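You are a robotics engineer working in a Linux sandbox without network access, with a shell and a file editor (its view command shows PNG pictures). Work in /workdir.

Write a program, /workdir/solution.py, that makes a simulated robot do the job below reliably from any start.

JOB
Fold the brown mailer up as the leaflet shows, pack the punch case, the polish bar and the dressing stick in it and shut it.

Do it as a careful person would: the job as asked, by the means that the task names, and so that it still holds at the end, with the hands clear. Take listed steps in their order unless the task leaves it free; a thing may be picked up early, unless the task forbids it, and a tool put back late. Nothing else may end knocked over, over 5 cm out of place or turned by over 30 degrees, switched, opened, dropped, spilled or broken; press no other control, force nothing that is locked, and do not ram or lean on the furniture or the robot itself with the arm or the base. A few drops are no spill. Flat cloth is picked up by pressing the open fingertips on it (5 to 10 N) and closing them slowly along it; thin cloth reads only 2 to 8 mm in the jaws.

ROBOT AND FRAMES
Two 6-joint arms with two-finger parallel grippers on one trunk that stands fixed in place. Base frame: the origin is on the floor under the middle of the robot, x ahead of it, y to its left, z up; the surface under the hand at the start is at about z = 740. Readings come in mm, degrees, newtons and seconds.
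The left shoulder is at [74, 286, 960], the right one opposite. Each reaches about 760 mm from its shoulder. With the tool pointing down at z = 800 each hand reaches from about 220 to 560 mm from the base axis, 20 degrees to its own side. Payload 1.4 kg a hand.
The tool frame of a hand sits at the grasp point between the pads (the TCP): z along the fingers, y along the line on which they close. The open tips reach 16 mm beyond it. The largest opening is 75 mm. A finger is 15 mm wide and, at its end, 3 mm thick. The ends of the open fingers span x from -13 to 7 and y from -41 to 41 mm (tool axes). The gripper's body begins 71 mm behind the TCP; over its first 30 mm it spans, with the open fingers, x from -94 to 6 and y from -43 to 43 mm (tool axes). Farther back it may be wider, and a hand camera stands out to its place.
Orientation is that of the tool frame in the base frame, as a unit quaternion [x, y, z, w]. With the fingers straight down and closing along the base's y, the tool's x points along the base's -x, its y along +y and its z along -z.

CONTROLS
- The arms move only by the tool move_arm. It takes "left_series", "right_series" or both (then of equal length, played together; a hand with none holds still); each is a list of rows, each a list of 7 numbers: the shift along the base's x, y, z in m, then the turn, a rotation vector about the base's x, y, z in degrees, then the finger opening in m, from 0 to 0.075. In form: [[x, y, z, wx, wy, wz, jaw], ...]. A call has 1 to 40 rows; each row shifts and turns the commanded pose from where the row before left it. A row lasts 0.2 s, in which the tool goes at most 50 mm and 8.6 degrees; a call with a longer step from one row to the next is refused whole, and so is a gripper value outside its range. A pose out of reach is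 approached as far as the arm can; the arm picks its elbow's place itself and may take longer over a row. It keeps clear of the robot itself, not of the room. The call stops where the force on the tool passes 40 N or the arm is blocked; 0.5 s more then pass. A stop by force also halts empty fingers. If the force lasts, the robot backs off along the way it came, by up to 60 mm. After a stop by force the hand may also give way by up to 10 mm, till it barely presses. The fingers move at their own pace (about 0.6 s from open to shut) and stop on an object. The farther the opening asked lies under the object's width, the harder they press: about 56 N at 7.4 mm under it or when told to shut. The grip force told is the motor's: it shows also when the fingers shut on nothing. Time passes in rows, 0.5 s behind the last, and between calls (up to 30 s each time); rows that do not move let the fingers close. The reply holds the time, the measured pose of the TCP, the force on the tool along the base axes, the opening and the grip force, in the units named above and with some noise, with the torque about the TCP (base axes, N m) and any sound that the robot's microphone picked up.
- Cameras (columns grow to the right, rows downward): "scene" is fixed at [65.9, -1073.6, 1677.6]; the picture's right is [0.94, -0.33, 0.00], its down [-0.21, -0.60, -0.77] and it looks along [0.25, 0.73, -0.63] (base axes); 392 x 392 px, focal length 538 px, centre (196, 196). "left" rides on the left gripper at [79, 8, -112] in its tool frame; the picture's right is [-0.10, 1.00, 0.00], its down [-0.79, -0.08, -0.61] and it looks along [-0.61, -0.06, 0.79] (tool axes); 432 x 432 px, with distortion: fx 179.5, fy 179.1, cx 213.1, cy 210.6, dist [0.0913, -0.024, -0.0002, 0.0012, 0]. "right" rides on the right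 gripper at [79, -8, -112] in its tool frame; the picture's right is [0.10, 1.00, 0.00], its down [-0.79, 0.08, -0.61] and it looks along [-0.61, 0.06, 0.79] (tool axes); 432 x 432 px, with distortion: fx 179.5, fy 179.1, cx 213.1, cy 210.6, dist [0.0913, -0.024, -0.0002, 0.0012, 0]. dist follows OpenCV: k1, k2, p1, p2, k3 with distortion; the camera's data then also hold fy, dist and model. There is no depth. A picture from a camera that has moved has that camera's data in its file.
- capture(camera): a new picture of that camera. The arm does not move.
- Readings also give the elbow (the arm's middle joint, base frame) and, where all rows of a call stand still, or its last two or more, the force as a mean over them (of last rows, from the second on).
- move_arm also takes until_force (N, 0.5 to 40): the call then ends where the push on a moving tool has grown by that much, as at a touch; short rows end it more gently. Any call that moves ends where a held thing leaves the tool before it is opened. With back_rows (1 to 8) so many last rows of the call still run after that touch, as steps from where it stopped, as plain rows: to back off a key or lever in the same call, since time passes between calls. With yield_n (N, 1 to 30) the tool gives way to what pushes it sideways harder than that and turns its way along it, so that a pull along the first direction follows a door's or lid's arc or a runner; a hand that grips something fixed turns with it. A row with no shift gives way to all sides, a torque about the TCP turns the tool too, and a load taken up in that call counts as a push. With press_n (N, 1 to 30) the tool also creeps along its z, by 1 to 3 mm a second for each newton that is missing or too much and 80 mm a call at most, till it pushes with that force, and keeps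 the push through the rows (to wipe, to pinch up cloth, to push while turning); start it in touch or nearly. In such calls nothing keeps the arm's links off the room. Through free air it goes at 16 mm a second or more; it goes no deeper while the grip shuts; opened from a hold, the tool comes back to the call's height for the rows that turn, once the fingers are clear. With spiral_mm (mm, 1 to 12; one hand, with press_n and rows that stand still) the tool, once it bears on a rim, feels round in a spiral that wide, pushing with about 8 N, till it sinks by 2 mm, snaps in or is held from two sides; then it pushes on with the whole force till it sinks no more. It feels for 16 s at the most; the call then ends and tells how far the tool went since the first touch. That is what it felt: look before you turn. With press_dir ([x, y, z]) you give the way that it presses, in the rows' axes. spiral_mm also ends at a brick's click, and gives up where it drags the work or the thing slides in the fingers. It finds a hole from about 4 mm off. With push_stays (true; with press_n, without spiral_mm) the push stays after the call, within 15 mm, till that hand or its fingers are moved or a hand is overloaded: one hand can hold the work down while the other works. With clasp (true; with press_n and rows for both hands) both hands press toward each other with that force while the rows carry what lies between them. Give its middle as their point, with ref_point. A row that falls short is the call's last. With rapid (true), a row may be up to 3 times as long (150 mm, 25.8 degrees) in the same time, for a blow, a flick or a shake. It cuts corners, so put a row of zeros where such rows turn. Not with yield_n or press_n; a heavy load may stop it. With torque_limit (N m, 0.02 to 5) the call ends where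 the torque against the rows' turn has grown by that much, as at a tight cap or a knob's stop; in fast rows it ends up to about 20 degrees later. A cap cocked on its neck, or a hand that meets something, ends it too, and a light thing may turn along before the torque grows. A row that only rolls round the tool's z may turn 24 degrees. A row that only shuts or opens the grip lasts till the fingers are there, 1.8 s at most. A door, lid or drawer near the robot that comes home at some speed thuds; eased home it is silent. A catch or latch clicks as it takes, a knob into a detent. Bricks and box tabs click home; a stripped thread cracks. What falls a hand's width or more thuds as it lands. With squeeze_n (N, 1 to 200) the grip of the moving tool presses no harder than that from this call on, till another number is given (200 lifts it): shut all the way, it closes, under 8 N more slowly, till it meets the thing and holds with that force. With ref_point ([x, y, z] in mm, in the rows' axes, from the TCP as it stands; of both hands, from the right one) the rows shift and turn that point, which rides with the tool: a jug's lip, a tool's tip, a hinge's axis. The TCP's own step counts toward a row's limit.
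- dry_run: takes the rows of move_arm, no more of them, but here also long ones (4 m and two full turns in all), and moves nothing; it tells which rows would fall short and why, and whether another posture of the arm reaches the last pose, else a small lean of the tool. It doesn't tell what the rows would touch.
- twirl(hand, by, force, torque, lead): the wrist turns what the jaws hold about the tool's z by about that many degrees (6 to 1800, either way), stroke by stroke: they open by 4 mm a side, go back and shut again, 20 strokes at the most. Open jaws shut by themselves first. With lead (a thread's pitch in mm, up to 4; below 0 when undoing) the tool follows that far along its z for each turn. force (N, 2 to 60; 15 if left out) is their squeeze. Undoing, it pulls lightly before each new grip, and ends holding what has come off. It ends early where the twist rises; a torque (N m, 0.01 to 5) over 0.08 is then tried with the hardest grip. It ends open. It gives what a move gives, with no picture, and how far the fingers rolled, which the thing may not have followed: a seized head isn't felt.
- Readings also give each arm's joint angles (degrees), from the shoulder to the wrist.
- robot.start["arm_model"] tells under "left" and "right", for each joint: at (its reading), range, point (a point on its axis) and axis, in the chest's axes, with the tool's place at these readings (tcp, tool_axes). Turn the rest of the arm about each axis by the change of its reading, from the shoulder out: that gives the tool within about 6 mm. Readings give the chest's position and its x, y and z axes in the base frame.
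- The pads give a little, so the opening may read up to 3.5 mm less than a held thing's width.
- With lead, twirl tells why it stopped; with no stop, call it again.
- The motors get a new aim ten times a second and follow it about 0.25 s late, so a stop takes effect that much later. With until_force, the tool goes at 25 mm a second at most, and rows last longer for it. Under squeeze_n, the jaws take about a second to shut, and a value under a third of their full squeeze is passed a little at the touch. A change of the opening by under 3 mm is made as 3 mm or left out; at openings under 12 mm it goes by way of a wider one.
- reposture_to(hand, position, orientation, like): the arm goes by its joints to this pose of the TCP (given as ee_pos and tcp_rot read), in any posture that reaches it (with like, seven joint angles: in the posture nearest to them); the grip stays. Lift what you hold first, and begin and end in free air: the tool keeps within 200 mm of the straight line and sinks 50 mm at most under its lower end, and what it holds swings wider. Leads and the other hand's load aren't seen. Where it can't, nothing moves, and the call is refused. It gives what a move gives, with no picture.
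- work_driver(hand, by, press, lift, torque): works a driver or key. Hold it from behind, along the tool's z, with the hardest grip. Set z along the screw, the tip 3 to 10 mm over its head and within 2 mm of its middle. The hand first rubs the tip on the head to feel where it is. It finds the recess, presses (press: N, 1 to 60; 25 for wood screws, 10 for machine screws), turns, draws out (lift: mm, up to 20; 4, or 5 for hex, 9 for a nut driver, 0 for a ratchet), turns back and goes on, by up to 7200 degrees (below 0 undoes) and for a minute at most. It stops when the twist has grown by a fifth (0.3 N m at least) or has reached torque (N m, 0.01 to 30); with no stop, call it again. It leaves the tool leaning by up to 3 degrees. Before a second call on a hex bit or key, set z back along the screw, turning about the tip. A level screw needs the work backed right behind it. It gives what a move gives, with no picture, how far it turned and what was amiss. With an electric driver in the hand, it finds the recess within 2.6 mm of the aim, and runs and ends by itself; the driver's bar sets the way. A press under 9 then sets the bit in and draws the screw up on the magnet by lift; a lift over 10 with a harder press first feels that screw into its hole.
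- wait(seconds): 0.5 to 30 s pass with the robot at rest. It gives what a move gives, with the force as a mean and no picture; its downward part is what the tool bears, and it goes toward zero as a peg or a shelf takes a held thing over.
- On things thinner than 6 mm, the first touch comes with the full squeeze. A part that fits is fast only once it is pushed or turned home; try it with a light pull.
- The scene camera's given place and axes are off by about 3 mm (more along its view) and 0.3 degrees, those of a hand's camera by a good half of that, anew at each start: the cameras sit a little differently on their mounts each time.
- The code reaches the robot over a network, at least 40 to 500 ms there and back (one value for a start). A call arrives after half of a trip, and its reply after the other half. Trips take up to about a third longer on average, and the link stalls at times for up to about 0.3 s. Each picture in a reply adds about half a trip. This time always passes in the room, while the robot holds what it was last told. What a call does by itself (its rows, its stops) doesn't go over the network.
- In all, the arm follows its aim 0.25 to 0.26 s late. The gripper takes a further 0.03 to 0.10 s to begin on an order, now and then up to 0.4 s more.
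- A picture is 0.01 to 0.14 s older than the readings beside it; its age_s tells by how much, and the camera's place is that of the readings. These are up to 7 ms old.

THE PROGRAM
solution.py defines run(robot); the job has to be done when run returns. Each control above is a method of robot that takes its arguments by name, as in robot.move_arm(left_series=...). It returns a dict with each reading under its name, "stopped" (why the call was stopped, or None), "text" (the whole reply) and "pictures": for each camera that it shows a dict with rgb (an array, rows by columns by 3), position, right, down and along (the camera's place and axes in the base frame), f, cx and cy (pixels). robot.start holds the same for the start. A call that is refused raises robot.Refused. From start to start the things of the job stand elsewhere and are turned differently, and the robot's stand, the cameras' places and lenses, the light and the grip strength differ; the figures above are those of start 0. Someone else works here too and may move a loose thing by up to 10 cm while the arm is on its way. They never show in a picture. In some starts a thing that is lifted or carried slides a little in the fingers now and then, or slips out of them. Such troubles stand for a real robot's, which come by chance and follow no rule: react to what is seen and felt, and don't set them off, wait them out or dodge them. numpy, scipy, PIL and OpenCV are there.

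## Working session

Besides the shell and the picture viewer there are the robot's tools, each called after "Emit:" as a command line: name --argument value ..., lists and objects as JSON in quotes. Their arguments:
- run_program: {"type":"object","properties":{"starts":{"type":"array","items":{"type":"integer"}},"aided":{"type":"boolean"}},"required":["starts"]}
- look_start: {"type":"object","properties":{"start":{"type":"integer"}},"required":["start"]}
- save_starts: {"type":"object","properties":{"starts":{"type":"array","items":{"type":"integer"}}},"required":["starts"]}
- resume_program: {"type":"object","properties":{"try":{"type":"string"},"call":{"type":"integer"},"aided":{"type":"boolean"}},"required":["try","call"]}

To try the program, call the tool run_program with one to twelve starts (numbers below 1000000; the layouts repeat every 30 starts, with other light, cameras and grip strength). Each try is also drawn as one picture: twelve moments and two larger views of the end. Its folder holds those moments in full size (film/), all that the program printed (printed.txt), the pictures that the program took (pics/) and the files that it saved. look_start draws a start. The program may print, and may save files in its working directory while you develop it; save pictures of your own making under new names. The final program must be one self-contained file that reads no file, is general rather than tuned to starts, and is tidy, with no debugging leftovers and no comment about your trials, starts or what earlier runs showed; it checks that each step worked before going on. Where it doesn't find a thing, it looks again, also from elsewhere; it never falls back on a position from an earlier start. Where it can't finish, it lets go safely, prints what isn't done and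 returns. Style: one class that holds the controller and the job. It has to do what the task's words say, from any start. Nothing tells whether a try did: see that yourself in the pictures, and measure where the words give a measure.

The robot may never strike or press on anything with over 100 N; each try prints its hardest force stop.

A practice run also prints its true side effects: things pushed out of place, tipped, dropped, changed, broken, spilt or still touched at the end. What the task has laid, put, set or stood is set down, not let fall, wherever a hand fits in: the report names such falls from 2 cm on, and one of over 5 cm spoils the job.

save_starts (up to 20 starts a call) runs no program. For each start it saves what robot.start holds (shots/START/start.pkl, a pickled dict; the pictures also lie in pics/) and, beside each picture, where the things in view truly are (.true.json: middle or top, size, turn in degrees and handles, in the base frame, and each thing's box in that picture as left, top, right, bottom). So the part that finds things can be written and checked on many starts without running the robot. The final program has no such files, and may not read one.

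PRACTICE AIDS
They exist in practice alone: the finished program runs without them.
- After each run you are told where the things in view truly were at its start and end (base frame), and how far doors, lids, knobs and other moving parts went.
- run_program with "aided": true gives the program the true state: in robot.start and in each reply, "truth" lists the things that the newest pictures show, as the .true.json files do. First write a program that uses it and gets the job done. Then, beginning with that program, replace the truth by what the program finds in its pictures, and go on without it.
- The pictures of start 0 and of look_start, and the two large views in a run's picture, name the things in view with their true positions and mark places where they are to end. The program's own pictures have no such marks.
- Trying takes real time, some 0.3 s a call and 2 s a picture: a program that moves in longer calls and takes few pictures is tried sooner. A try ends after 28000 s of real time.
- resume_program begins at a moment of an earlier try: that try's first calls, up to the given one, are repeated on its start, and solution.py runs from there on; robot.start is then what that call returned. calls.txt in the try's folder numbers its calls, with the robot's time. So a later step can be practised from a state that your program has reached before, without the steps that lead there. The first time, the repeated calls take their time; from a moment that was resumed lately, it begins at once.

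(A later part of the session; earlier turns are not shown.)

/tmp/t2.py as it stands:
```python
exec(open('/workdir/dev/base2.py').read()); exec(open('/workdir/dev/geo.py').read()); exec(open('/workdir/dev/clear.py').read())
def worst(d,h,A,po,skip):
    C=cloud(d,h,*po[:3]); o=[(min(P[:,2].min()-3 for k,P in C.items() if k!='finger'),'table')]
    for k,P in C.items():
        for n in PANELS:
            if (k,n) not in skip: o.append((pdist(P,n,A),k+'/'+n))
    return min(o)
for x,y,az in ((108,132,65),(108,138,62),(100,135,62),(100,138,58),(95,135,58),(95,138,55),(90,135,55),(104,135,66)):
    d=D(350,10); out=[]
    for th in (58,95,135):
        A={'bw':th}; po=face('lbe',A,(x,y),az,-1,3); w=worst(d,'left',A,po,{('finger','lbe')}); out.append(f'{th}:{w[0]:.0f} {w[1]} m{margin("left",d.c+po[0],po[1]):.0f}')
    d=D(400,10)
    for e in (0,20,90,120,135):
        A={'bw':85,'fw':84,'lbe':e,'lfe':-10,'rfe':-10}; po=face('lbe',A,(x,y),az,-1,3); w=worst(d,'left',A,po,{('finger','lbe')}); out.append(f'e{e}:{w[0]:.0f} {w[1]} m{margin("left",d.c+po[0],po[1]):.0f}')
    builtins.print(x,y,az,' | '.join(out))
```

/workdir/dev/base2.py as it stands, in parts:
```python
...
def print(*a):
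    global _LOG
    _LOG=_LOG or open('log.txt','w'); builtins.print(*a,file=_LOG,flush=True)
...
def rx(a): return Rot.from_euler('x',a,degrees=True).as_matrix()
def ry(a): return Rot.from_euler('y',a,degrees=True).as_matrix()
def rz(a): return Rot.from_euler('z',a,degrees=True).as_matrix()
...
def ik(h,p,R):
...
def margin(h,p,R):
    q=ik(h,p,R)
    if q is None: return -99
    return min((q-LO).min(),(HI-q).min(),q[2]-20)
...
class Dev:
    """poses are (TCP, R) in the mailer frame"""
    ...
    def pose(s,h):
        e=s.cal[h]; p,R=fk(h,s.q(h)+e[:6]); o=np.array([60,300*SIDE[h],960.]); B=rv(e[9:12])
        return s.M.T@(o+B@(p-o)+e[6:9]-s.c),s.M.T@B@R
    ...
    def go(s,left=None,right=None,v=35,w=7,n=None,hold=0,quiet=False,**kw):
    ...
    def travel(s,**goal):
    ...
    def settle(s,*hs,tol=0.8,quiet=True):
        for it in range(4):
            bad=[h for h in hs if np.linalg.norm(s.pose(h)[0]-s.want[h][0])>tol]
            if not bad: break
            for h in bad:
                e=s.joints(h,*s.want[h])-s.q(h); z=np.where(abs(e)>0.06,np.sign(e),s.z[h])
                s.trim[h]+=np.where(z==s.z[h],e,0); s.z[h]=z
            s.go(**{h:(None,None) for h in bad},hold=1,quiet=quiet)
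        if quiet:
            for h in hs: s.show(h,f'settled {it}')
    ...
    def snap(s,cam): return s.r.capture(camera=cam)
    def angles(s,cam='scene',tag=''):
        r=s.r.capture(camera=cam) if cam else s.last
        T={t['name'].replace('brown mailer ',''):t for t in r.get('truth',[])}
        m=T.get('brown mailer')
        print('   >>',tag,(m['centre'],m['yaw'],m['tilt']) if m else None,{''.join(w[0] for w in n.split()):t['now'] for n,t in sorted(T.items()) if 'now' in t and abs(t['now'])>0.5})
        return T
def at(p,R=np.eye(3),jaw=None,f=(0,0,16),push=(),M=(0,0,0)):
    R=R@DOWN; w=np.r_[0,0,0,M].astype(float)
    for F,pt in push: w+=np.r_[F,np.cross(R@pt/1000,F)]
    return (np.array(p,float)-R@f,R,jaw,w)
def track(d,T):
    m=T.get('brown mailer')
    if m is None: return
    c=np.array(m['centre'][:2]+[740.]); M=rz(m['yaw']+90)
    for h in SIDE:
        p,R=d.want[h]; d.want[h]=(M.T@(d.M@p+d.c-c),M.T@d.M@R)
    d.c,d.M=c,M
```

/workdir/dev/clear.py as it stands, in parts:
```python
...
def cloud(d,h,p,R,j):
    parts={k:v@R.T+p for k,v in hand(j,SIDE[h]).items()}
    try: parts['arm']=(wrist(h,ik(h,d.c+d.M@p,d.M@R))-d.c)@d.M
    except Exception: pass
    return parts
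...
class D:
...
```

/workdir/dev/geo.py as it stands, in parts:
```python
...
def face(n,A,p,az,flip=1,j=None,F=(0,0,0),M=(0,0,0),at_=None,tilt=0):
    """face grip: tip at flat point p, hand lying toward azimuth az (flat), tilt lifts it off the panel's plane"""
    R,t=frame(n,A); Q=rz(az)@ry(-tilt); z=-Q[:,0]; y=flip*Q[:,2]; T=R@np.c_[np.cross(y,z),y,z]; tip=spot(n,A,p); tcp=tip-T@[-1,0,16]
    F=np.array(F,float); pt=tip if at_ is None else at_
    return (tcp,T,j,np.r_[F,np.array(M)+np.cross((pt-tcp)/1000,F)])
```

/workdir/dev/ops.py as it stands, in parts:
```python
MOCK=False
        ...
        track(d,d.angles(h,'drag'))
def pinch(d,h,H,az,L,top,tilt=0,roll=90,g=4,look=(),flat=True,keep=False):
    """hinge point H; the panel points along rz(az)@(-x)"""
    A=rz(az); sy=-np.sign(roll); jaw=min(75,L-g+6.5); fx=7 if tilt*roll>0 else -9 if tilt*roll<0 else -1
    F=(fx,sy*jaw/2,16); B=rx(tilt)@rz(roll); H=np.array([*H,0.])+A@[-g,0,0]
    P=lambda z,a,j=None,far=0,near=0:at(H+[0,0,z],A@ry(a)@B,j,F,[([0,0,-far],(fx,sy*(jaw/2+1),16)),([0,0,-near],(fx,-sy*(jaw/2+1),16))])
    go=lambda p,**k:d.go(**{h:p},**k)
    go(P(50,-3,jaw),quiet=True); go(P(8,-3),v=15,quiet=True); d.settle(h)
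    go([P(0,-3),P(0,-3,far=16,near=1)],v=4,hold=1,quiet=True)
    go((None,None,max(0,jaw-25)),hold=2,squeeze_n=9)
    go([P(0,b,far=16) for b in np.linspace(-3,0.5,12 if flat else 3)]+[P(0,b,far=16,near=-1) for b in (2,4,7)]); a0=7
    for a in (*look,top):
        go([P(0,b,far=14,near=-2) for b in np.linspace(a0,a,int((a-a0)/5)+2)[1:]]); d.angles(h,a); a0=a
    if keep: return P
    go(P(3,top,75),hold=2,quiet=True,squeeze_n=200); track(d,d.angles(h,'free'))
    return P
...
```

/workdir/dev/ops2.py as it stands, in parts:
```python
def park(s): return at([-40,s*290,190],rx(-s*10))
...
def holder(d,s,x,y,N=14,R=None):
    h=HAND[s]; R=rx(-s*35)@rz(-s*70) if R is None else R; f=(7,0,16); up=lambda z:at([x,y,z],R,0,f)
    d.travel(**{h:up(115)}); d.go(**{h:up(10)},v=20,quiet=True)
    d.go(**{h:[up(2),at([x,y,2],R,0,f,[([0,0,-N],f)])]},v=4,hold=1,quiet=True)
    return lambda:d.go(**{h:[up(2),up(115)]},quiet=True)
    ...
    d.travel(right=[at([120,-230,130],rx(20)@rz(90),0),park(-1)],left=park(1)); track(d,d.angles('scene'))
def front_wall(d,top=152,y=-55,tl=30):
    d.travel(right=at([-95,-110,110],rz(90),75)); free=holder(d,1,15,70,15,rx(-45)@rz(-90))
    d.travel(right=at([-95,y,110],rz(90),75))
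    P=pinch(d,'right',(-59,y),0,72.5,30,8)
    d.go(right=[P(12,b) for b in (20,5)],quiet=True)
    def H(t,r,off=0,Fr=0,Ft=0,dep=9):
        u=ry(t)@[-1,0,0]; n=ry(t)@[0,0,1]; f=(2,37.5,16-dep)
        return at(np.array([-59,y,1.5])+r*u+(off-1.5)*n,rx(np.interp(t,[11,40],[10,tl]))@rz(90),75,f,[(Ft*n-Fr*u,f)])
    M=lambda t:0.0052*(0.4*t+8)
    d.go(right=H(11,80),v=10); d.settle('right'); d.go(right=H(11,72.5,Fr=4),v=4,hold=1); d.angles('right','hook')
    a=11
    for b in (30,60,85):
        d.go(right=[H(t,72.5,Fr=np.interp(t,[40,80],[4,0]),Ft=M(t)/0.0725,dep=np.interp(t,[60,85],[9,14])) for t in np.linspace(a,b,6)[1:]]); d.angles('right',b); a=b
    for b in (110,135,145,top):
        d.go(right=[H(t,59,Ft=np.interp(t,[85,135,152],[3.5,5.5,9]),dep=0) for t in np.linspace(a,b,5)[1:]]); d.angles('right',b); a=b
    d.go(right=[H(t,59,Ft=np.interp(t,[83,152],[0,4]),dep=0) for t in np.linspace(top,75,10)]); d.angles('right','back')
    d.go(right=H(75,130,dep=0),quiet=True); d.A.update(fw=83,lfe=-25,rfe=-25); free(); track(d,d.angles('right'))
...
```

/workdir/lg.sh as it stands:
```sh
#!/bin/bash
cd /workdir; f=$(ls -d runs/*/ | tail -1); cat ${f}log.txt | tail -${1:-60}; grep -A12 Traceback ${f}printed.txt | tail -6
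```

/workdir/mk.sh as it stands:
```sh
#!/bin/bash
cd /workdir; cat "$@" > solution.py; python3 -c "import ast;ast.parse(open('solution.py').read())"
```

View /workdir/v/a.png

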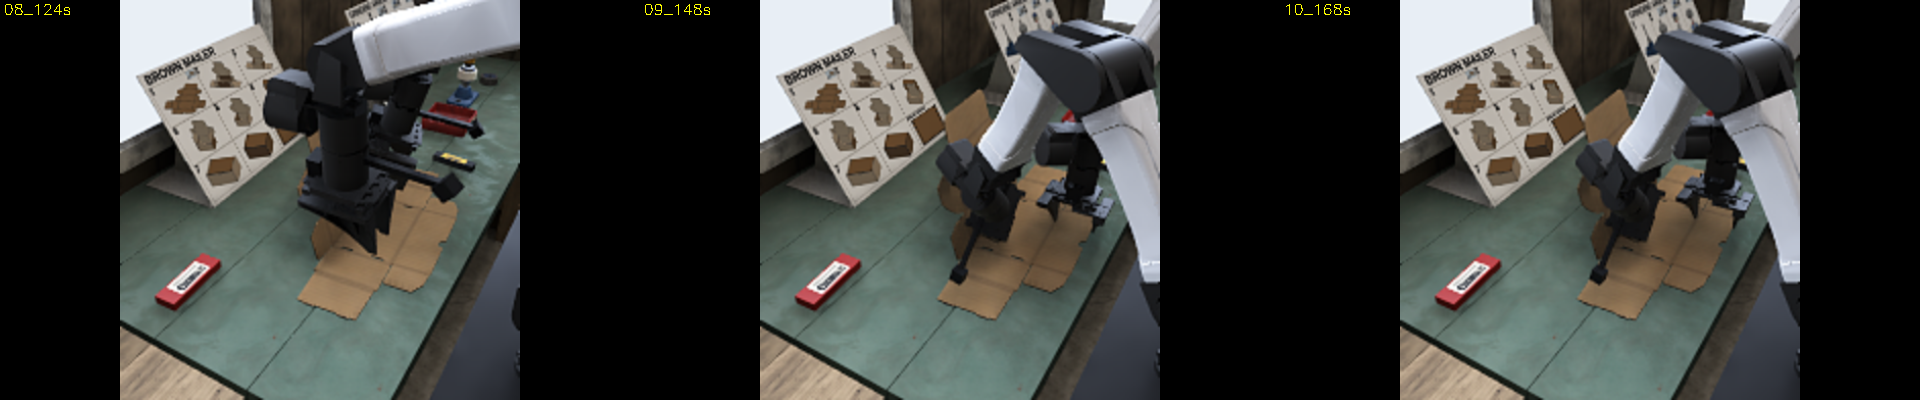

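```bash
cd /workdir
cat > dev/e28.py <<'E'
def run(robot):
    d=Dev(robot); track(d,d.angles('right')); d.jaw['left']=0; h='right'
    def trial(tilt,lean,far,sq,y=-55,g=4):
        jaw=75; fx=7 if tilt>0 else -1; sy=-1
        F=(fx,sy*jaw/2,16); B=rx(tilt)@rz(90); H=np.array([-59-g,y,0])
        P=lambda z,a,j=None,far=0,near=0:at(H+[0,0,z],ry(a)@B,j,F,[([0,0,-far],(fx,sy*(jaw/2+1),16)),([0,0,-near],(fx,-sy*(jaw/2+1),16))])
        def rep(tag):
            p,R=d.pose(h); j=d.last['right_gripper_width']; print('  ',tag,'far',p+R@[fx,-j/2,16],'near',p+R@[fx,j/2,16],'F',d.last['right_force'],'M',d.last['right_moment'],j,d.last['right_gripper_force'],d.last['time'])
        print('trial',tilt,lean,far,sq,y)
        d.go(right=P(20,lean,75),quiet=True,squeeze_n=200); d.go(right=P(8,lean),v=15,quiet=True); d.settle(h,quiet=None)
        d.go(right=[P(0,lean),P(0,lean,far=far,near=1)],v=4,hold=1,quiet=True); rep('land')
        d.go(right=(None,None,50),hold=2,squeeze_n=sq,quiet=True); rep('sq')
        d.go(right=P(0,lean,None),quiet=True); d.go(right=P(3,lean,75),hold=2,quiet=True,squeeze_n=200); track(d,d.angles(h))
    trial(8,-3,16,9); trial(0,-3,16,9); trial(0,-2,16,9); trial(0,-2,20,6); trial(0,-1.5,16,4)
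    p,R=d.want['left']; d.go(left=(p+[0,0,100],R,None,np.zeros(6)),quiet=True)
    trial(8,-3,16,9); trial(0,-3,16,9)
E
sed -i 's/            s.go(\*\*{h:(None,None) for h in bad},hold=1,quiet=quiet)/            s.go(**{h:(None,None) for h in bad},hold=1,quiet=quiet is not False)/' dev/base2.py
./mk.sh dev/base2.py dev/geo.py dev/ops.py dev/ops2.py dev/e28.py
```

```text
(no output)
```

Emit:
resume_program --try "044_start27" --call 86 --aided true

```text
start 27: the program ran to its end; ended at 279 s after 76 calls; force stops 0; side effects: none; picture: runs/045_start27/film.png
truly, at the start (base frame, mm): brown mailer middle [372.0, 45.0, 741.0], turned -89.0 degrees; punch case middle [620.0, 321.0, 748.0], turned 93.0 degrees; brown mailer inside top [376.0, 45.0, 743.0], turned -89.0 degrees; polish bar middle [560.0, -230.0, 748.0], turned 149.0 degrees; dressing stick middle [361.0, -315.0, 748.0], turned -6.0 degrees; brown mailer right inner wall middle [376.0, -169.0, 741.0], turned to 0.0 degrees (shut 90.0, open 0.0); brown mailer right wall top middle [375.0, -130.0, 741.0], turned to 0.0 degrees (shut 90.0, open 0.0); brown mailer right outer wall middle [375.0, -90.0, 741.0], turned to -0.0 degrees (shut 90.0, open 0.0); brown mailer left front ear middle [276.0, 165.0, 741.0], turned to -0.0 degrees (shut 90.0, open 0.0); brown mailer left outer wall middle [370.0, 180.0, 741.0], turned to -0.0 degrees (shut 90.0, open 0.0); brown mailer right back ear middle [469.0, -75.0, 741.0], turned to 0.0 degrees (shut 90.0, open 0.0); brown mailer front wall middle [277.0, 43.0, 741.0], turned to -0.0 degrees (shut 90.0, open 0.0); brown mailer right front ear middle [280.0, -78.0, 741.0], turned to -0.0 degrees (shut 90.0, open 0.0); brown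 mailer left wall top middle [370.0, 220.0, 741.0], turned to 0.0 degrees (shut 90.0, open 0.0); brown mailer left inner wall middle [369.0, 259.0, 741.0], turned to 0.0 degrees (shut 90.0, open 0.0); brown mailer left back ear middle [465.0, 168.0, 741.0], turned to 0.0 degrees (shut 90.0, open 0.0)
truly, at the end (base frame, mm): brown mailer middle [419.0, 12.0, 741.0], turned -83.0 degrees; punch case middle [620.0, 321.0, 748.0], turned 93.0 degrees; brown mailer inside top [423.0, 13.0, 743.0], turned -83.0 degrees; polish bar middle [560.0, -230.0, 748.0], turned 149.0 degrees; dressing stick middle [361.0, -315.0, 748.0], turned -6.0 degrees; brown mailer front wall middle [324.0, 1.0, 742.0], turned to 0.0 degrees (shut 90.0, open 0.0); brown mailer right front ear middle [340.0, -120.0, 742.0], turned to 0.6 degrees (shut 90.0, open 0.0); brown mailer left outer wall middle [402.0, 146.0, 742.0], turned to 0.0 degrees (shut 90.0, open 0.0); brown mailer left front ear middle [310.0, 121.0, 742.0], turned to 0.4 degrees (shut 90.0, open 0.0); brown mailer left wall top middle [397.0, 186.0, 742.0], turned to -0.0 degrees (shut 90.0, open 0.0); brown mailer left back ear middle [474.0, 141.0, 775.0], turned to -3.2 degrees (shut 90.0, open 0.0); brown mailer left inner wall middle [392.0, 225.0, 742.0], turned to -0.0 degrees (shut 90.0, open 0.0); brown mailer right outer wall middle [435.0, -122.0, 742.0], turned to 0.1 degrees (shut 90.0, open 0.0); brown mailer left lid wing middle [502.0, 138.0, 866.0], turned to 0.1 degrees (shut 90.0, open 0.0); brown mailer back wall middle [488.0, 21.0, 776.0], turned to 72.4 degrees (shut 90.0, open 0.0); brown mailer lid middle [516.0, 24.0, 866.0], turned to -0.1 degrees (shut 90.0, open 0.0)
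truly, parts that move: brown mailer right inner wall turns from 90 (shut) to 0 (open) degrees: 0 at the start, 0 to 0.1 on the way, 0.1 at the end; brown mailer right wall top turns from 90 (shut) to 0 (open) degrees: 0 at the start, 0 to 0.1 on the way, 0.1 at the end; brown mailer right outer wall turns from 90 (shut) to 0 (open) degrees: -0 at the start, -0 to 0.3 on the way, 0.1 at the end; brown mailer left front ear turns from 90 (shut) to 0 (open) degrees: -0 at the start, -0 to 0.4 on the way, 0.4 at the end; brown mailer left outer wall turns from 90 (shut) to 0 (open) degrees: -0 at the start, -0.1 to 0.3 on the way, 0 at the end; brown mailer right back ear turns from 90 (shut) to 0 (open) degrees: 0 at the start, -15.5 to 0 on the way, -3.3 at the end; brown mailer front wall turns from 90 (shut) to 0 (open) degrees: -0 at the start, -0 to 1.9 on the way, 0 at the end; brown mailer right front ear turns from 90 (shut) to 0 (open) degrees: -0 at the start, -0 to 0.7 on the way, 0.6 at the end
```

```bash
cd /workdir && ./lg.sh 100
```

```text
   >>  ([407.0, 5.0, 741.0], -85.0, 0) {'bw': 74.6, 'fw': 0.8, 'lbe': -3.3, 'rfe': 0.7}
trial 8 -3 16 9 -55
   land far [-67.4 -54.5  -2.1] near [-141.9  -54.7   -4.1] F [3.2, 0.7, 19.0] M [-0.23, 0.59, 0.0] 74.5 0.0 148.8
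   sq far [-73.5 -54.8  -2.2] near [-137.8  -55.    -3.9] F [1.0, 0.7, 19.0] M [-0.1, -0.1, 0.0] 64.3 6.0 155.1
   >>  ([407.0, 4.0, 741.0], -85.0, 0) {'bw': 74.6, 'lbe': -3.3, 'rfe': 0.7}
trial 0 -3 16 9 -55
   land far [-66.7 -54.3  -2. ] near [-141.2  -54.4   -3.9] F [1.8, 0.3, 18.4] M [-0.19, 0.2, -0.03] 74.5 0.1 166.0
   sq far [-70.  -54.8  -2. ] near [-137.   -54.8   -3.9] F [1.2, 1.0, 19.4] M [-0.05, -0.28, -0.01] 67.0 9.2 172.2
   >>  ([407.0, 4.0, 741.0], -85.0, 0) {'bw': 74.4, 'lbe': -3.3, 'rfe': 0.6}
trial 0 -2 16 9 -55
   land far [-66.6 -57.7  -2.1] near [-141.1  -57.3   -3.9] F [-1.8, 0.9, 17.7] M [-0.01, -0.43, -0.02] 74.5 0.2 186.5
   sq far [-68.  -57.7  -2.2] near [-136.   -57.7   -3.8] F [-1.6, 0.2, 19.0] M [0.05, -0.72, -0.01] 68.0 12.1 192.8
   >>  ([407.0, 4.0, 741.0], -85.0, 0) {'bw': 74.3, 'lbe': -3.3, 'rfe': 0.6}
trial 0 -2 20 6 -55
   land far [-65.6 -55.7  -2.7] near [-140.1  -55.3   -4.4] F [0.7, 0.7, 20.5] M [-0.13, -0.27, -0.05] 74.5 0.1 207.1
   sq far [-66.5 -55.4  -2.8] near [-138.6  -55.2   -4.3] F [0.2, 0.2, 19.7] M [-0.03, -0.54, -0.04] 72.1 3.8 213.4
   >>  ([408.0, 4.0, 741.0], -85.0, 0) {'bw': 74.1, 'lbe': -3.3, 'rfe': 0.6}
trial 0 -1.5 16 4 -55
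   land far [-66.7 -55.2  -1.7] near [-141.5  -55.6   -3.1] F [1.3, 1.3, 17.5] M [0.04, -0.61, 0.06] 74.8 0.4 225.8
   sq far [-73.8 -55.7  -1.7] near [-135.7  -55.9   -2.6] F [0.0, 0.9, 16.5] M [-0.01, -0.61, -0.08] 61.9 6.5 232.1
   >>  ([409.0, 4.0, 741.0], -85.0, 0) {'bw': 74.1, 'lbe': -3.2, 'rfe': 0.6}
trial 8 -3 16 9 -55
   land far [-68.5 -54.3  -2.2] near [-143.3  -54.9   -3.9] F [0.2, -1.0, 19.4] M [-0.14, -0.07, -0.01] 74.8 0.0 247.5
   sq far [-70.6 -54.5  -2.3] near [-141.7  -55.1   -3.8] F [-0.2, -0.4, 18.7] M [0.0, -0.33, 0.05] 71.1 9.2 253.8
   >>  ([414.0, 11.0, 742.0], -83.0, 0) {'bw': 72.8, 'lbe': -3.2, 'rfe': 0.6}
trial 0 -3 16 9 -55
   land far [-67.3 -52.4  -1.3] near [-141.4  -52.7   -3.7] F [2.6, 1.5, 18.0] M [-0.33, 0.54, -0.01] 74.1 0.0 267.8
   sq far [-73.4 -52.8  -2. ] near [-138.9  -52.9   -4. ] F [-0.3, 0.0, 18.9] M [-0.1, -0.08, -0.05] 65.6 5.7 274.2
   >>  ([419.0, 12.0, 741.0], -83.0, 0) {'bw': 72.4, 'lbe': -3.2, 'rfe': 0.6}
```

```bash
cd /workdir && cat > dev/e28.py <<'E'
def run(robot):
    d=Dev(robot); track(d,d.angles('right')); d.jaw['left']=0; h='right'
    def trial(l0,n,sq,dx,dl,far=16,y=-55,g=1.5,tilt=0,fxx=0):
        jaw=75; fx=7 if tilt>0 else -1; sy=-1
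        F=(fx,sy*jaw/2,16); B=rx(tilt)@rz(90); H=np.array([-59-g+dx,y,0])
        P=lambda z,a,j=None,far=0,near=0,sh=0:at(H+[sh,0,z],ry(a+dl)@B,j,F,[([0,0,-far],(fx,sy*(jaw/2+1),16)),([0,0,-near],(fx,-sy*(jaw/2+1),16))])
        o=f'l0 {l0} n{n} sq{sq} dx{dx} dl{dl} sh{fxx}:'
        def rep():
            p,R=d.pose(h); j=d.last['right_gripper_width']; return f" [far {(p+R@[fx,-j/2,16])[0]:.1f} near {(p+R@[fx,j/2,16])[0]:.1f} M {d.last['right_moment'][1]} j {j} f {d.last['right_gripper_force']}]"
        d.go(right=P(12,l0,75),quiet=True,squeeze_n=200); d.go(right=P(7,l0),v=15,quiet=True); d.settle(h,quiet=None)
        d.go(right=[P(0,l0),P(0,l0,far=far,near=1)],v=4,hold=1,quiet=True); o+=rep()
        d.go(right=[P(0,b,50,far=far,sh=fxx) for b in np.linspace(l0,1,n+1)[1:]]+[P(0,b,far=far,near=-1,sh=fxx) for b in (2,4,7,10)],n=1,squeeze_n=sq,quiet=True); o+=rep()
        T={t['name']:t for t in d.snap(h)['truth']}; print(o,'fw',T['brown mailer front wall']['now'])
        d.go(right=P(0,0,None,far=5),quiet=True); d.go(right=P(4,0,75),hold=1,quiet=True,squeeze_n=200)
        track(d,{t['name']:t for t in d.snap(h)['truth']})
    for l0,n,sq,sh in ((-3.3,16,9,0),(-3.3,28,9,0),(-3.3,16,12,0),(-3.5,20,9,2)):
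        for dx,dl in ((0,0),(0,-1),(0,1),(-3,0),(2,0)): trial(l0,n,sq,dx,dl,fxx=sh)
E
./mk.sh dev/base2.py dev/geo.py dev/ops.py dev/ops2.py dev/e28.py
```

```text
(no output)
```

Emit:
resume_program --try "044_start27" --call 86 --aided true

```text
start 27: the program ran to its end; ended at 524 s after 231 calls; force stops 0; side effects: parcel is still touched; picture: runs/046_start27/film.png
truly, at the start (base frame, mm): brown mailer middle [372.0, 45.0, 741.0], turned -89.0 degrees; punch case middle [620.0, 321.0, 748.0], turned 93.0 degrees; brown mailer inside top [376.0, 45.0, 743.0], turned -89.0 degrees; polish bar middle [560.0, -230.0, 748.0], turned 149.0 degrees; dressing stick middle [361.0, -315.0, 748.0], turned -6.0 degrees; brown mailer right inner wall middle [376.0, -169.0, 741.0], turned to 0.0 degrees (shut 90.0, open 0.0); brown mailer right wall top middle [375.0, -130.0, 741.0], turned to 0.0 degrees (shut 90.0, open 0.0); brown mailer right outer wall middle [375.0, -90.0, 741.0], turned to -0.0 degrees (shut 90.0, open 0.0); brown mailer left front ear middle [276.0, 165.0, 741.0], turned to -0.0 degrees (shut 90.0, open 0.0); brown mailer left outer wall middle [370.0, 180.0, 741.0], turned to -0.0 degrees (shut 90.0, open 0.0); brown mailer right back ear middle [469.0, -75.0, 741.0], turned to 0.0 degrees (shut 90.0, open 0.0); brown mailer front wall middle [277.0, 43.0, 741.0], turned to -0.0 degrees (shut 90.0, open 0.0); brown mailer right front ear middle [280.0, -78.0, 741.0], turned to -0.0 degrees (shut 90.0, open 0.0); brown mailer left wall top middle [370.0, 220.0, 741.0], turned to 0.0 degrees (shut 90.0, open 0.0); brown mailer left inner wall middle [369.0, 259.0, 741.0], turned to 0.0 degrees (shut 90.0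, open 0.0); brown mailer left back ear middle [465.0, 168.0, 741.0], turned to 0.0 degrees (shut 90.0, open 0.0)
truly, at the end (base frame, mm): brown mailer middle [412.0, 2.0, 741.0], turned -84.0 degrees; punch case middle [620.0, 321.0, 748.0], turned 93.0 degrees; brown mailer inside top [416.0, 3.0, 743.0], turned -84.0 degrees; dressing stick middle [361.0, -315.0, 748.0], turned -6.0 degrees; brown mailer front wall middle [317.0, -8.0, 742.0], turned to 0.2 degrees (shut 90.0, open 0.0); brown mailer left outer wall middle [396.0, 137.0, 742.0], turned to 0.1 degrees (shut 90.0, open 0.0); brown mailer right front ear middle [332.0, -129.0, 742.0], turned to 0.4 degrees (shut 90.0, open 0.0); brown mailer left back ear middle [468.0, 131.0, 775.0], turned to -3.0 degrees (shut 90.0, open 0.0); brown mailer back wall middle [481.0, 10.0, 777.0], turned to 73.3 degrees (shut 90.0, open 0.0); brown mailer left wall top middle [392.0, 176.0, 742.0], turned to -0.1 degrees (shut 90.0, open 0.0); brown mailer left front ear middle [304.0, 112.0, 742.0], turned to 0.3 degrees (shut 90.0, open 0.0); brown mailer right outer wall middle [427.0, -132.0, 742.0], turned to 0.3 degrees (shut 90.0, open 0.0); brown mailer left lid wing middle [495.0, 127.0, 866.0], turned to 0.1 degrees (shut 90.0, open 0.0); brown mailer left inner wall middle [387.0, 215.0, 742.0], turned to -0.1 degrees (shut 90.0, open 0.0); brown mailer lid middle [508.0, 13.0, 866.0], turned to -0.0 degrees (shut 90.0, open 0.0); brown mailer right wall top middle [431.0, -171.0, 742.0], turned to -0.2 degrees (shut 90.0, open 0.0)
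truly, parts that move: brown mailer right inner wall turns from 90 (shut) to 0 (open) degrees: 0 at the start, 0 to 0 on the way, 0 at the end; brown mailer right wall top turns from 90 (shut) to 0 (open) degrees: 0 at the start, -0.2 to 0.1 on the way, -0.2 at the end; brown mailer right outer wall turns from 90 (shut) to 0 (open) degrees: -0 at the start, -0 to 0.3 on the way, 0.3 at the end; brown mailer left front ear turns from 90 (shut) to 0 (open) degrees: -0 at the start, -0 to 0.4 on the way, 0.3 at the end; brown mailer left outer wall turns from 90 (shut) to 0 (open) degrees: -0 at the start, -0 to 0.3 on the way, 0.1 at the end; brown mailer right back ear turns from 90 (shut) to 0 (open) degrees: 0 at the start, 0 to 0 on the way, 0 at the end; brown mailer front wall turns from 90 (shut) to 0 (open) degrees: -0 at the start, -0 to 12.9 on the way, 0.2 at the end; brown mailer right front ear turns from 90 (shut) to 0 (open) degrees: -0 at the start, -0 to 0.7 on the way, 0.4 at the end
```

```bash
cd /workdir && ./lg.sh 100
```

```text
   >>  ([407.0, 5.0, 741.0], -85.0, 0) {'bw': 74.6, 'fw': 0.8, 'lbe': -3.3, 'rfe': 0.7}
l0 -3.3 n16 sq9 dx0 dl0 sh0: [far -64.8 near -139.3 M 0.56 j 74.5 f 0.1] [far -66.0 near -134.0 M -0.77 j 69.0 f 10.9] fw 11.1
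l0 -3.3 n16 sq9 dx0 dl-1 sh0: [far -63.8 near -138.2 M 0.57 j 74.5 f 0.0] [far -75.9 near -132.5 M -0.85 j 57.5 f 11.0] fw 11.6
l0 -3.3 n16 sq9 dx0 dl1 sh0: [far -63.7 near -138.2 M 0.1 j 74.5 f 0.2] [far -63.9 near -133.1 M -0.71 j 70.4 f 8.5] fw 12.9
l0 -3.3 n16 sq9 dx-3 dl0 sh0: [far -68.6 near -143.1 M 0.4 j 74.5 f 0.1] [far -68.1 near -133.4 M -0.81 j 66.3 f 9.3] fw 11.6
l0 -3.3 n16 sq9 dx2 dl0 sh0: [far -62.7 near -136.8 M 0.56 j 74.1 f 0.1] [far -63.8 near -133.1 M -0.74 j 70.4 f 8.0] fw 11.9
l0 -3.3 n28 sq9 dx0 dl0 sh0: [far -65.2 near -139.6 M 0.36 j 74.5 f 0.0] [far -65.2 near -133.6 M -0.84 j 69.4 f 10.0] fw 11.4
l0 -3.3 n28 sq9 dx0 dl-1 sh0: [far -65.7 near -140.1 M 0.64 j 74.5 f 0.1] [far -70.8 near -133.1 M -0.87 j 63.2 f 7.9] fw 11.0
l0 -3.3 n28 sq9 dx0 dl1 sh0: [far -64.4 near -139.2 M -0.28 j 74.8 f 0.0] [far -65.2 near -133.5 M -0.78 j 69.4 f 8.2] fw 12.0
l0 -3.3 n28 sq9 dx-3 dl0 sh0: [far -68.0 near -142.5 M 0.48 j 74.5 f 0.2] [far -69.4 near -134.0 M -0.82 j 65.6 f 11.8] fw 11.1
l0 -3.3 n28 sq9 dx2 dl0 sh0: [far -62.1 near -136.6 M 0.61 j 74.5 f 0.1] [far -75.0 near -123.8 M -0.45 j 49.6 f 0.0] fw 0.0
l0 -3.3 n16 sq12 dx0 dl0 sh0: [far -63.6 near -138.0 M 0.6 j 74.5 f 0.1] [far -66.3 near -133.3 M -0.82 j 68.0 f 12.8] fw 11.1
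l0 -3.3 n16 sq12 dx0 dl-1 sh0: [far -65.5 near -139.9 M 0.51 j 74.5 f 0.1] [far -70.0 near -133.7 M -0.85 j 64.6 f 8.5] fw 11.1
l0 -3.3 n16 sq12 dx0 dl1 sh0: [far -64.0 near -138.5 M -0.28 j 74.5 f 0.2] [far -63.1 near -132.9 M -0.83 j 71.1 f 7.7] fw 12.3
l0 -3.3 n16 sq12 dx-3 dl0 sh0: [far -68.0 near -142.4 M 0.57 j 74.5 f 0.1] [far -68.4 near -134.0 M -0.85 j 66.6 f 10.8] fw 11.4
l0 -3.3 n16 sq12 dx2 dl0 sh0: [far -63.3 near -137.8 M 0.3 j 74.5 f 0.0] [far -63.5 near -133.4 M -0.87 j 71.1 f 7.5] fw 12.2
l0 -3.5 n20 sq9 dx0 dl0 sh2: [far -64.5 near -138.9 M 0.64 j 74.5 f 0.1] [far -67.2 near -133.2 M -0.84 j 67.0 f 7.0] fw 11.4
l0 -3.5 n20 sq9 dx0 dl-1 sh2: [far -64.7 near -138.6 M 0.65 j 74.1 f 0.1] [far -74.1 near -133.4 M -0.94 j 60.2 f 8.0] fw 11.5
l0 -3.5 n20 sq9 dx0 dl1 sh2: [far -64.7 near -139.1 M 0.28 j 74.5 f 0.1] [far -63.8 near -132.9 M -0.82 j 70.4 f 7.1] fw 12.7
l0 -3.5 n20 sq9 dx-3 dl0 sh2: [far -67.0 near -141.4 M 0.58 j 74.5 f 0.0] [far -69.0 near -132.9 M -0.88 j 64.9 f 10.3] fw 11.8
l0 -3.5 n20 sq9 dx2 dl0 sh2: [far -63.6 near -138.1 M 0.62 j 74.5 f 0.1] [far -63.6 near -132.8 M -0.82 j 70.4 f 6.8] fw 12.3
```

```bash
cd /workdir
cat > /tmp/t3.py <<'E'
exec(open('/tmp/t2.py').read().split('for x,y,az')[0])
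def rob(d,h,po):
    B=np.vstack(list(cloud(d,h,*po[:3]).values()))@d.M.T+d.c; B=B[(B[:,2]<900)]; return B[:,0].min()
for x0,y0 in ((385,0),(385,-30),(405,-30)):
 for x,y,az in ((-112,128,122),(-112,128,130),(-115,115,135)):
  d=D(x0,y0); o=[]
  for th in (30,40,90,125,135,140):
    A={'fw':th,'bw':83}; po=face('lfe',A,(x,y),az,1,3); w=worst(d,'left',A,po,{('finger','lfe')}); q=ik('left',d.c+po[0],po[1])
    o.append(f'{th}: {w[0]:.0f} {w[1]} m{margin("left",d.c+po[0],po[1]):.0f} x{rob(d,"left",po):.0f}')
  builtins.print(x0,y0,az,' | '.join(o))
E
python3 /tmp/t3.py
```

```text
385 0 122 30: 8 table m-68 x59 | 40: 20 table m-43 x79 | 90: 29 finger/fw m31 x283 | 125: 0 rack/lwing m27 x344 | 135: 0 rack/lwing m13 x350 | 140: 0 rack/lwing m6 x353
385 0 130 30: 13 table m-71 x49 | 40: 28 finger/fw m-45 x70 | 90: 28 finger/fw m37 x283 | 125: 0 rack/lwing m25 x349 | 135: 0 rack/lwing m10 x356 | 140: 0 rack/lwing m2 x359
385 0 135 30: 14 finger/fw m-64 x49 | 40: 14 finger/fw m-35 x76 | 90: 14 finger/fw m38 x283 | 125: 0 rack/lwing m24 x351 | 135: 0 cyl/lwing m8 x359 | 140: 0 rack/lwing m-1 x362
385 -30 122 30: 8 table m-63 x63 | 40: 20 table m-42 x82 | 90: 29 finger/fw m33 x283 | 125: 0 rack/lwing m25 x344 | 135: 0 rack/lwing m20 x350 | 140: 0 rack/lwing m12 x353
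385 -30 130 30: 13 table m-60 x57 | 40: 28 finger/fw m-35 x77 | 90: 28 finger/fw m37 x283 | 125: 0 rack/lwing m31 x349 | 135: 0 rack/lwing m14 x356 | 140: 0 rack/lwing m6 x359
385 -30 135 30: 14 finger/fw m-49 x58 | 40: 14 finger/fw m-22 x87 | 90: 14 finger/fw m40 x283 | 125: 0 rack/lwing m28 x351 | 135: 0 cyl/lwing m12 x359 | 140: 0 rack/lwing m2 x362
405 -30 122 30: 8 table m-53 x81 | 40: 20 table m-30 x101 | 90: 29 finger/fw m33 x303 | 125: 0 rack/lwing m25 x364 | 135: 0 rack/lwing m15 x370 | 140: 0 rack/lwing m6 x373
405 -30 130 30: 13 table m-51 x73 | 40: 28 finger/fw m-24 x93 | 90: 28 finger/fw m41 x303 | 125: 0 rack/lwing m26 x369 | 135: 0 rack/lwing m9 x376 | 140: 0 rack/lwing m-0 x379
405 -30 135 30: 14 finger/fw m-42 x71 | 40: 14 finger/fw m-14 x100 | 90: 14 finger/fw m44 x303 | 125: 0 rack/lwing m24 x371 | 135: 0 cyl/lwing m6 x379 | 140: 0 rack/lwing m-5 x382
```

```bash
cd /workdir && python3 - <<'E'
s=open('dev/ops.py').read()
a=s.index("    go(P(50,-3,jaw),quiet=True)"); b=s.index("    for a in (*look,top):")
s=s[:a]+'''    go(P(30,-2.6,jaw),quiet=True); go(P(8,-2.6),v=15,quiet=True); d.settle(h,quiet=None)
    go([P(0,-2.6),P(0,-2.6,far=16,near=1)],v=4,hold=1,quiet=True)
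    go([P(0,b,max(0,jaw-25),far=16) for b in np.linspace(-2.6,1,15)[1:]]+[P(0,b,far=16,near=-1) for b in (2,4,7)],n=1,squeeze_n=10); a0=7
'''+s[b:]
s=s.replace("roll=90,g=4,","roll=90,g=3,")
open('dev/ops.py','w').write(s)
s=open('dev/ops2.py').read()
a=s.index('def front_wall')
s=s[:a]+'''def shove(d,x,y):
    R=ry(-30)@rz(90); h='right'
    d.travel(right=at([-10,0,130],R,0)); d.go(right=at([45,0,12],R),v=25,quiet=True)
    c=d.M.T@(np.array([x,y,740.])-d.c)
    d.go(right=[at([54,0,12],R),at(c+d.M.T@[54,0,12],R)],v=12,quiet=True); d.go(right=at(c+d.M.T@[-10,0,110],R),quiet=True)
    track(d,{'brown mailer':{'centre':[x,y,741],'yaw':-90}} if MOCK else d.angles(h,'shoved'))
def front_wall(d,top=152,y=-45,tl=28):
    d.travel(right=at([-97,y,110],rz(90),75))
    P=pinch(d,'right',(-59,y),0,72.5,30,0)
    d.go(right=[P(12,b) for b in (20,5)],quiet=True)
    def H(t,r,off=0,Fr=0,Ft=0,dep=9,j=75,Fz=0):
        u=ry(t)@[-1,0,0]; n=ry(t)@[0,0,1]; f=(2,j/2,16-dep)
        return at(np.array([-59,y,1.5])+r*u+(off-1.5)*n,rx(np.interp(t,[11,40],[15,tl]))@rz(90),j,f,[(Ft*n-Fr*u+[0,0,-Fz],f)])
    M=lambda t:0.0052*(0.4*t+8)
    d.go(right=H(11,80),v=10,quiet=True); free=holder(d,1,20,50,15,rx(-38)@rz(-90))
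    d.settle('right'); d.go(right=H(11,72.5,Fr=4),v=4,hold=1); d.angles('right','hook')
    a=11
    for b in (30,60,85):
        d.go(right=[H(t,72.5,Fr=np.interp(t,[40,80],[4,0]),Ft=M(t)/0.0725,dep=np.interp(t,[60,85],[9,14]),j=np.interp(t,[60,85],[75,28])) for t in np.linspace(a,b,6)[1:]]); d.angles('right',b); a=b
    for b in (110,135):
        d.go(right=[H(t,59,Ft=M(t)/0.059,dep=0,j=28) for t in np.linspace(a,b,5)[1:]]); d.angles('right',b); a=b
    d.go(right=H(137,59,Ft=1,Fz=7,dep=0,j=28),n=3); free(); track(d,d.angles('right','free'))
    for b,F in ((145,11),(top,16)):
        d.go(right=H(b,59,Ft=1,Fz=F,dep=0,j=28),n=3,hold=1); d.angles('right',b)
    d.go(right=[H(t,59,Fz=np.interp(t,[83,152],[0,7]),dep=0,j=28) for t in np.linspace(top,125,5)]); d.angles('right','back')
    d.go(right=[H(t,59,dep=0,j=28) for t in (110,95,80)],v=30,quiet=True)
    d.go(right=H(80,130,dep=0,j=28),quiet=True); d.A.update(fw=83,lfe=-10,rfe=-10); track(d,d.angles('right'))
'''
open('dev/ops2.py','w').write(s)
E
cat > dev/e29.py <<'E'
def run(robot):
    d=Dev(robot); track(d,d.angles('scene')); d.A={'bw':82}
    if MOCK: track(d,{'brown mailer':{'centre':[343,-19,741],'yaw':-88}}); d.travel(left=park(1),right=park(-1))
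    shove(d,400,-10)
    front_wall(d)
    d.travel(left=park(1),right=park(-1)); d.angles()
E
./mk.sh dev/base2.py dev/geo.py dev/ops.py dev/ops2.py dev/e29.py; python3 dev/mock.py;  awk '$2>92 && $2<104' runs/044_start27/calls.txt | tr '\n' ';'
```

```text
line [287, 261] {'r rack/bw': 1, 'r rack/lid': 0, 'r rack/lbe': 3, 'r rack/lwing': 0, 'r cyl/lid': 0}
line [287, 261] {'r rack/lid': 0, 'r rack/lwing': 0}
line [288, 271, 231] {'l rack/lwing': 5}
line [288, 271, 232] {'l rack/bw': 6, 'l rack/lid': 6, 'l rack/lbe': 4, 'l rack/lwing': 5, 'hands': 6}
line [288, 272] {'hands': -1}
line [288, 275] {'hands': -5}
line [288, 275] {'hands': 6}
line [288, 278, 233] {'l rack/bw': 6, 'l rack/lid': 6, 'l rack/lbe': 4, 'l rack/lwing': 5}
line [288, 283] {'hands': 2}
60 93.0 s move_arm;61 93.4 s capture;62 98.2 s move_arm;63 98.6 s capture;64 101.5 s move_arm;65 103.2 s move_arm;
```

```bash
cd /workdir && sed -i 's/def front_wall(d,top=152,y=-45,tl=28)/def front_wall(d,top=152,y=-55,tl=32)/; s/holder(d,1,20,50,15,rx(-38)@rz(-90))/holder(d,1,22,55,15,ry(-5)@rx(-42)@rz(-90))/' dev/ops2.py; ./mk.sh dev/base2.py dev/geo.py dev/ops.py dev/ops2.py dev/e29.py; python3 dev/mock.py
```

```text
line [287, 261] {'r rack/bw': 1, 'r rack/lid': 0, 'r rack/lbe': 3, 'r rack/lwing': 0, 'r cyl/lid': 0}
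line [287, 261] {'r rack/lid': 0, 'r rack/lwing': 0}
line [288, 271, 232] {'hands': 5}
line [288, 272] {'hands': 3}
line [288, 275] {'hands': 5}
```

Emit:
resume_program --try "044_start27" --call 63 --aided true

```text
start 27: the program ran to its end; ended at 180 s after 52 calls; force stops 0; side effects: none; picture: runs/047_start27/film.png
truly, at the start (base frame, mm): brown mailer middle [372.0, 45.0, 741.0], turned -89.0 degrees; punch case middle [620.0, 321.0, 748.0], turned 93.0 degrees; brown mailer inside top [376.0, 45.0, 743.0], turned -89.0 degrees; polish bar middle [560.0, -230.0, 748.0], turned 149.0 degrees; dressing stick middle [361.0, -315.0, 748.0], turned -6.0 degrees; brown mailer right inner wall middle [376.0, -169.0, 741.0], turned to 0.0 degrees (shut 90.0, open 0.0); brown mailer right wall top middle [375.0, -130.0, 741.0], turned to 0.0 degrees (shut 90.0, open 0.0); brown mailer right outer wall middle [375.0, -90.0, 741.0], turned to -0.0 degrees (shut 90.0, open 0.0); brown mailer left front ear middle [276.0, 165.0, 741.0], turned to -0.0 degrees (shut 90.0, open 0.0); brown mailer left outer wall middle [370.0, 180.0, 741.0], turned to -0.0 degrees (shut 90.0, open 0.0); brown mailer right back ear middle [469.0, -75.0, 741.0], turned to 0.0 degrees (shut 90.0, open 0.0); brown mailer front wall middle [277.0, 43.0, 741.0], turned to -0.0 degrees (shut 90.0, open 0.0); brown mailer right front ear middle [280.0, -78.0, 741.0], turned to -0.0 degrees (shut 90.0, open 0.0); brown mailer left wall top middle [370.0, 220.0, 741.0], turned to 0.0 degrees (shut 90.0, open 0.0); brown mailer left inner wall middle [369.0, 259.0, 741.0], turned to 0.0 degrees (shut 90.0, open 0.0); brown mailer left back ear middle [465.0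, 168.0, 741.0], turned to 0.0 degrees (shut 90.0, open 0.0)
truly, at the end (base frame, mm): brown mailer middle [398.0, -17.0, 741.0], turned -83.0 degrees; punch case middle [620.0, 321.0, 748.0], turned 93.0 degrees; brown mailer inside top [402.0, -17.0, 743.0], turned -83.0 degrees; polish bar middle [560.0, -230.0, 748.0], turned 149.0 degrees; dressing stick middle [361.0, -315.0, 748.0], turned -6.0 degrees; brown mailer right inner wall middle [424.0, -230.0, 742.0], turned to 0.0 degrees (shut 90.0, open 0.0); brown mailer left inner wall middle [373.0, 196.0, 742.0], turned to 0.0 degrees (shut 90.0, open 0.0); brown mailer right wall top middle [419.0, -191.0, 742.0], turned to 0.1 degrees (shut 90.0, open 0.0); brown mailer right lid wing middle [515.0, -118.0, 864.0], turned to -0.2 degrees (shut 90.0, open 0.0); brown mailer left wall top middle [378.0, 157.0, 742.0], turned to 0.0 degrees (shut 90.0, open 0.0); brown mailer left lid wing middle [488.0, 109.0, 864.0], turned to 0.1 degrees (shut 90.0, open 0.0); brown mailer right outer wall middle [415.0, -151.0, 742.0], turned to 0.0 degrees (shut 90.0, open 0.0); brown mailer left outer wall middle [382.0, 117.0, 741.0], turned to -0.0 degrees (shut 90.0, open 0.0); brown mailer right back ear middle [485.0, -129.0, 774.0], turned to -3.3 degrees (shut 90.0, open 0.0); brown mailer right front ear middle [320.0, -149.0, 749.0], turned to 0.7 degrees (shut 90.0, open 0.0); brown mailer left front ear middle [291.0, 92.0, 749.0], turned to 0.3 degrees (shut 90.0, open 0.0)
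truly, parts that move: brown mailer right inner wall turns from 90 (shut) to 0 (open) degrees: 0 at the start, 0 to 0 on the way, 0 at the end; brown mailer right wall top turns from 90 (shut) to 0 (open) degrees: 0 at the start, 0 to 0.1 on the way, 0.1 at the end; brown mailer right outer wall turns from 90 (shut) to 0 (open) degrees: -0 at the start, -0 to 0.1 on the way, 0 at the end; brown mailer left front ear turns from 90 (shut) to 0 (open) degrees: -0 at the start, -0 to 0.3 on the way, 0.3 at the end; brown mailer left outer wall turns from 90 (shut) to 0 (open) degrees: -0 at the start, -0.1 to 0.1 on the way, -0 at the end; brown mailer right back ear turns from 90 (shut) to 0 (open) degrees: 0 at the start, -15.5 to 0 on the way, -3.3 at the end; brown mailer front wall turns from 90 (shut) to 0 (open) degrees: -0 at the start, -0 to 31.6 on the way, 11.4 at the end; brown mailer right front ear turns from 90 (shut) to 0 (open) degrees: -0 at the start, -0 to 0.7 on the way, 0.7 at the end
```

```bash
cd /workdir && ./lg.sh 100
```

```text
   >>  ([343.0, -19.0, 741.0], -88.0, 0) {'lbe': -3.3, 'rbe': -3.3}
   >> shoved ([390.0, -15.0, 741.0], -88.0, 0) {'bw': 69.5, 'fw': 0.9, 'lbe': -3.3, 'rbe': -3.3}
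t126.9 r tip[-101.5  -57.9    3. ] err[-2.2 -1.7 -1.5] [-0.7 -0.   0.3] F[-3.5, -2.3, 13.7] jaw 69.7 
t128.9 r tip[-95.4 -57.7  17.7] err[-1.  -1.5 -1. ] [-0.5 -0.1  0.5] F[-4.9, -2.1, 12.8] jaw 69.4 
   >> 30 ([388.0, -16.0, 741.0], -88.0, 0) {'bw': 69.4, 'fw': 31.6, 'lbe': -3.3, 'rbe': -3.3, 'rfe': 0.7}
   >> free ([389.0, -16.0, 741.0], -88.0, 0) {'bw': 69.4, 'fw': 10.1, 'lbe': -3.3, 'rbe': -3.3, 'rfe': 0.7}
t146.1 r tip[-100.9  -50.4    6.9] err[-0.5  0.3 -0.3] [0.2 0.2 0.2] F[1.0, 1.4, -0.4] jaw 75.1 settled 2
t147.8 r tip[-92.3 -50.8   5.3] err[ 0.7  0.1 -0.4] [-0.6 -0.2  0.3] F[-0.5, 1.1, -0.5] jaw 75.1 
   >> hook ([389.0, -16.0, 741.0], -88.0, 0) {'bw': 69.4, 'fw': 8.8, 'lbe': -3.3, 'rfe': 0.7}
t150.3 r tip[-80.2 -56.7  25.3] err[ 4.5 -7.1 -3.8] [-1.5 -1.3 -0.3] F[-0.7, 0.8, -1.9] jaw 75.1 
   >> 30 ([395.0, -17.0, 741.0], -85.0, 0) {'bw': 69.5, 'fw': 23.7, 'lbe': -3.3, 'rfe': 0.7}
t152.7 r tip[-35.5 -45.9  63.3] err[22.3  2.5  6.2] [ 0.5 -5.2 -0.2] F[-2.9, -0.1, -0.1] jaw 75.1 
   >> 60 ([398.0, -18.0, 741.0], -83.0, 0) {'bw': 69.6, 'fw': 11.4, 'lbe': -3.3, 'rbe': -3.3, 'rfe': 0.7}
t155.1 r tip[-29.7 -42.1  71. ] err[21.9  3.5  8. ] [ 1.  -5.1  0. ] F[-3.2, -0.4, 1.1] jaw 27.9 
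   >> 85 ([398.0, -18.0, 741.0], -83.0, 0) {'bw': 69.6, 'fw': 11.4, 'lbe': -3.3, 'rbe': -3.3, 'rfe': 0.7}
t157.3 r tip[  7.3 -53.   66.1] err[31.8  0.1  7.4] [ 0.6 -7.2 -0.4] F[-1.7, -0.9, -0.4] jaw 27.9 
   >> 110 ([398.0, -18.0, 741.0], -83.0, 0) {'bw': 69.6, 'fw': 11.4, 'lbe': -3.3, 'rbe': -3.3, 'rfe': 0.7}
t159.5 r tip[ 21.2 -57.6  44. ] err[24.1 -4.2 -1.3] [-0.7 -5.8 -0.2] F[-1.3, -0.2, 1.5] jaw 27.9 
   >> 135 ([398.0, -18.0, 741.0], -83.0, 0) {'bw': 69.6, 'fw': 11.4, 'lbe': -3.3, 'rbe': -3.3, 'rfe': 0.7}
t161.5 r tip[ -9.2 -69.2  24.3] err[ -6.1 -15.  -19. ] [-3.8  1.2 -0. ] F[-2.0, -0.7, 0.6] jaw 27.9 
   >> free ([398.0, -18.0, 741.0], -83.0, 0) {'bw': 69.6, 'fw': 11.4, 'lbe': -3.3, 'rbe': -3.3, 'rfe': 0.7}
t166.0 r tip[-16.3 -75.1   5.4] err[-17.9 -20.4 -31.5] [-5.5  3.6 -0.1] F[-5.6, -0.5, 1.5] jaw 27.9 
   >> 145 ([398.0, -18.0, 741.0], -83.0, 0) {'bw': 69.6, 'fw': 11.4, 'lbe': -3.3, 'rbe': -3.3, 'rfe': 0.7}
t168.2 r tip[-16.5 -75.6   3.5] err[-21.9 -20.9 -27.3] [-6.   4.1  0.2] F[-2.6, -0.5, 8.1] jaw 27.5 
   >> 152 ([398.0, -18.0, 741.0], -83.0, 0) {'bw': 69.6, 'fw': 11.4, 'lbe': -3.3, 'rbe': -3.3, 'rfe': 0.7}
t170.8 r tip[-22.6 -62.9  38.5] err[ -9.7  -8.9 -12.8] [-2.8  2.2 -0.3] F[2.6, 0.6, 0.1] jaw 27.9 
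   >> back ([398.0, -17.0, 741.0], -83.0, 0) {'bw': 69.6, 'fw': 11.4, 'lbe': -3.3, 'rbe': -3.3, 'rfe': 0.7}
   >>  ([398.0, -17.0, 741.0], -83.0, 0) {'bw': 69.6, 'fw': 11.4, 'lbe': -3.3, 'rfe': 0.7}
   >>  ([398.0, -17.0, 741.0], -83.0, 0) {'rbe': -3.3, 'rfe': 0.7}
```

```bash
cd /workdir && awk '$2>97 && $2<116' runs/047_start27/calls.txt | tr '\n' ';'; ls runs/047_start27/film runs/047_start27/pics | tr '\n' ' '; python3 mont.py 047 film n=0,1,2,3 k=4 s=0.8 c=120,0,520,400
```

```text
62 98.2 s move_arm;63 98.6 s capture;64 99.2 s capture;65 104.3 s move_arm;66 106.4 s move_arm;67 108.4 s move_arm;68 110.1 s move_arm;69 110.5 s capture;70 112.3 s move_arm;71 113.8 s move_arm;72 115.1 s move_arm;runs/047_start27/film: 00_68s.png 01_80s.png 02_86s.png 03_98s.png 04_99s.png 05_112s.png 06_119s.png 07_134s.png 08_150s.png 09_168s.png 10_179s.png 11_180s.png  runs/047_start27/pics: 082_scene.json 082_scene.png 083_scene.json 083_scene.png 089_right.json 089_right.png 103_right.json 103_right.png 105_right.json 105_right.png 116_right.json 116_right.png 119_right.json 119_right.png 121_right.json 121_right.png 123_right.json 123_right.png 125_right.json 125_right.png 128_right.json 128_right.png 131_right.json 131_right.png 133_right.json 133_right.png 136_right.json 136_right.png 138_right.json 138_right.png 141_right.json 141_right.png 144_scene.json 144_scene.png runs/047_start27 (320, 1280, 3)
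```

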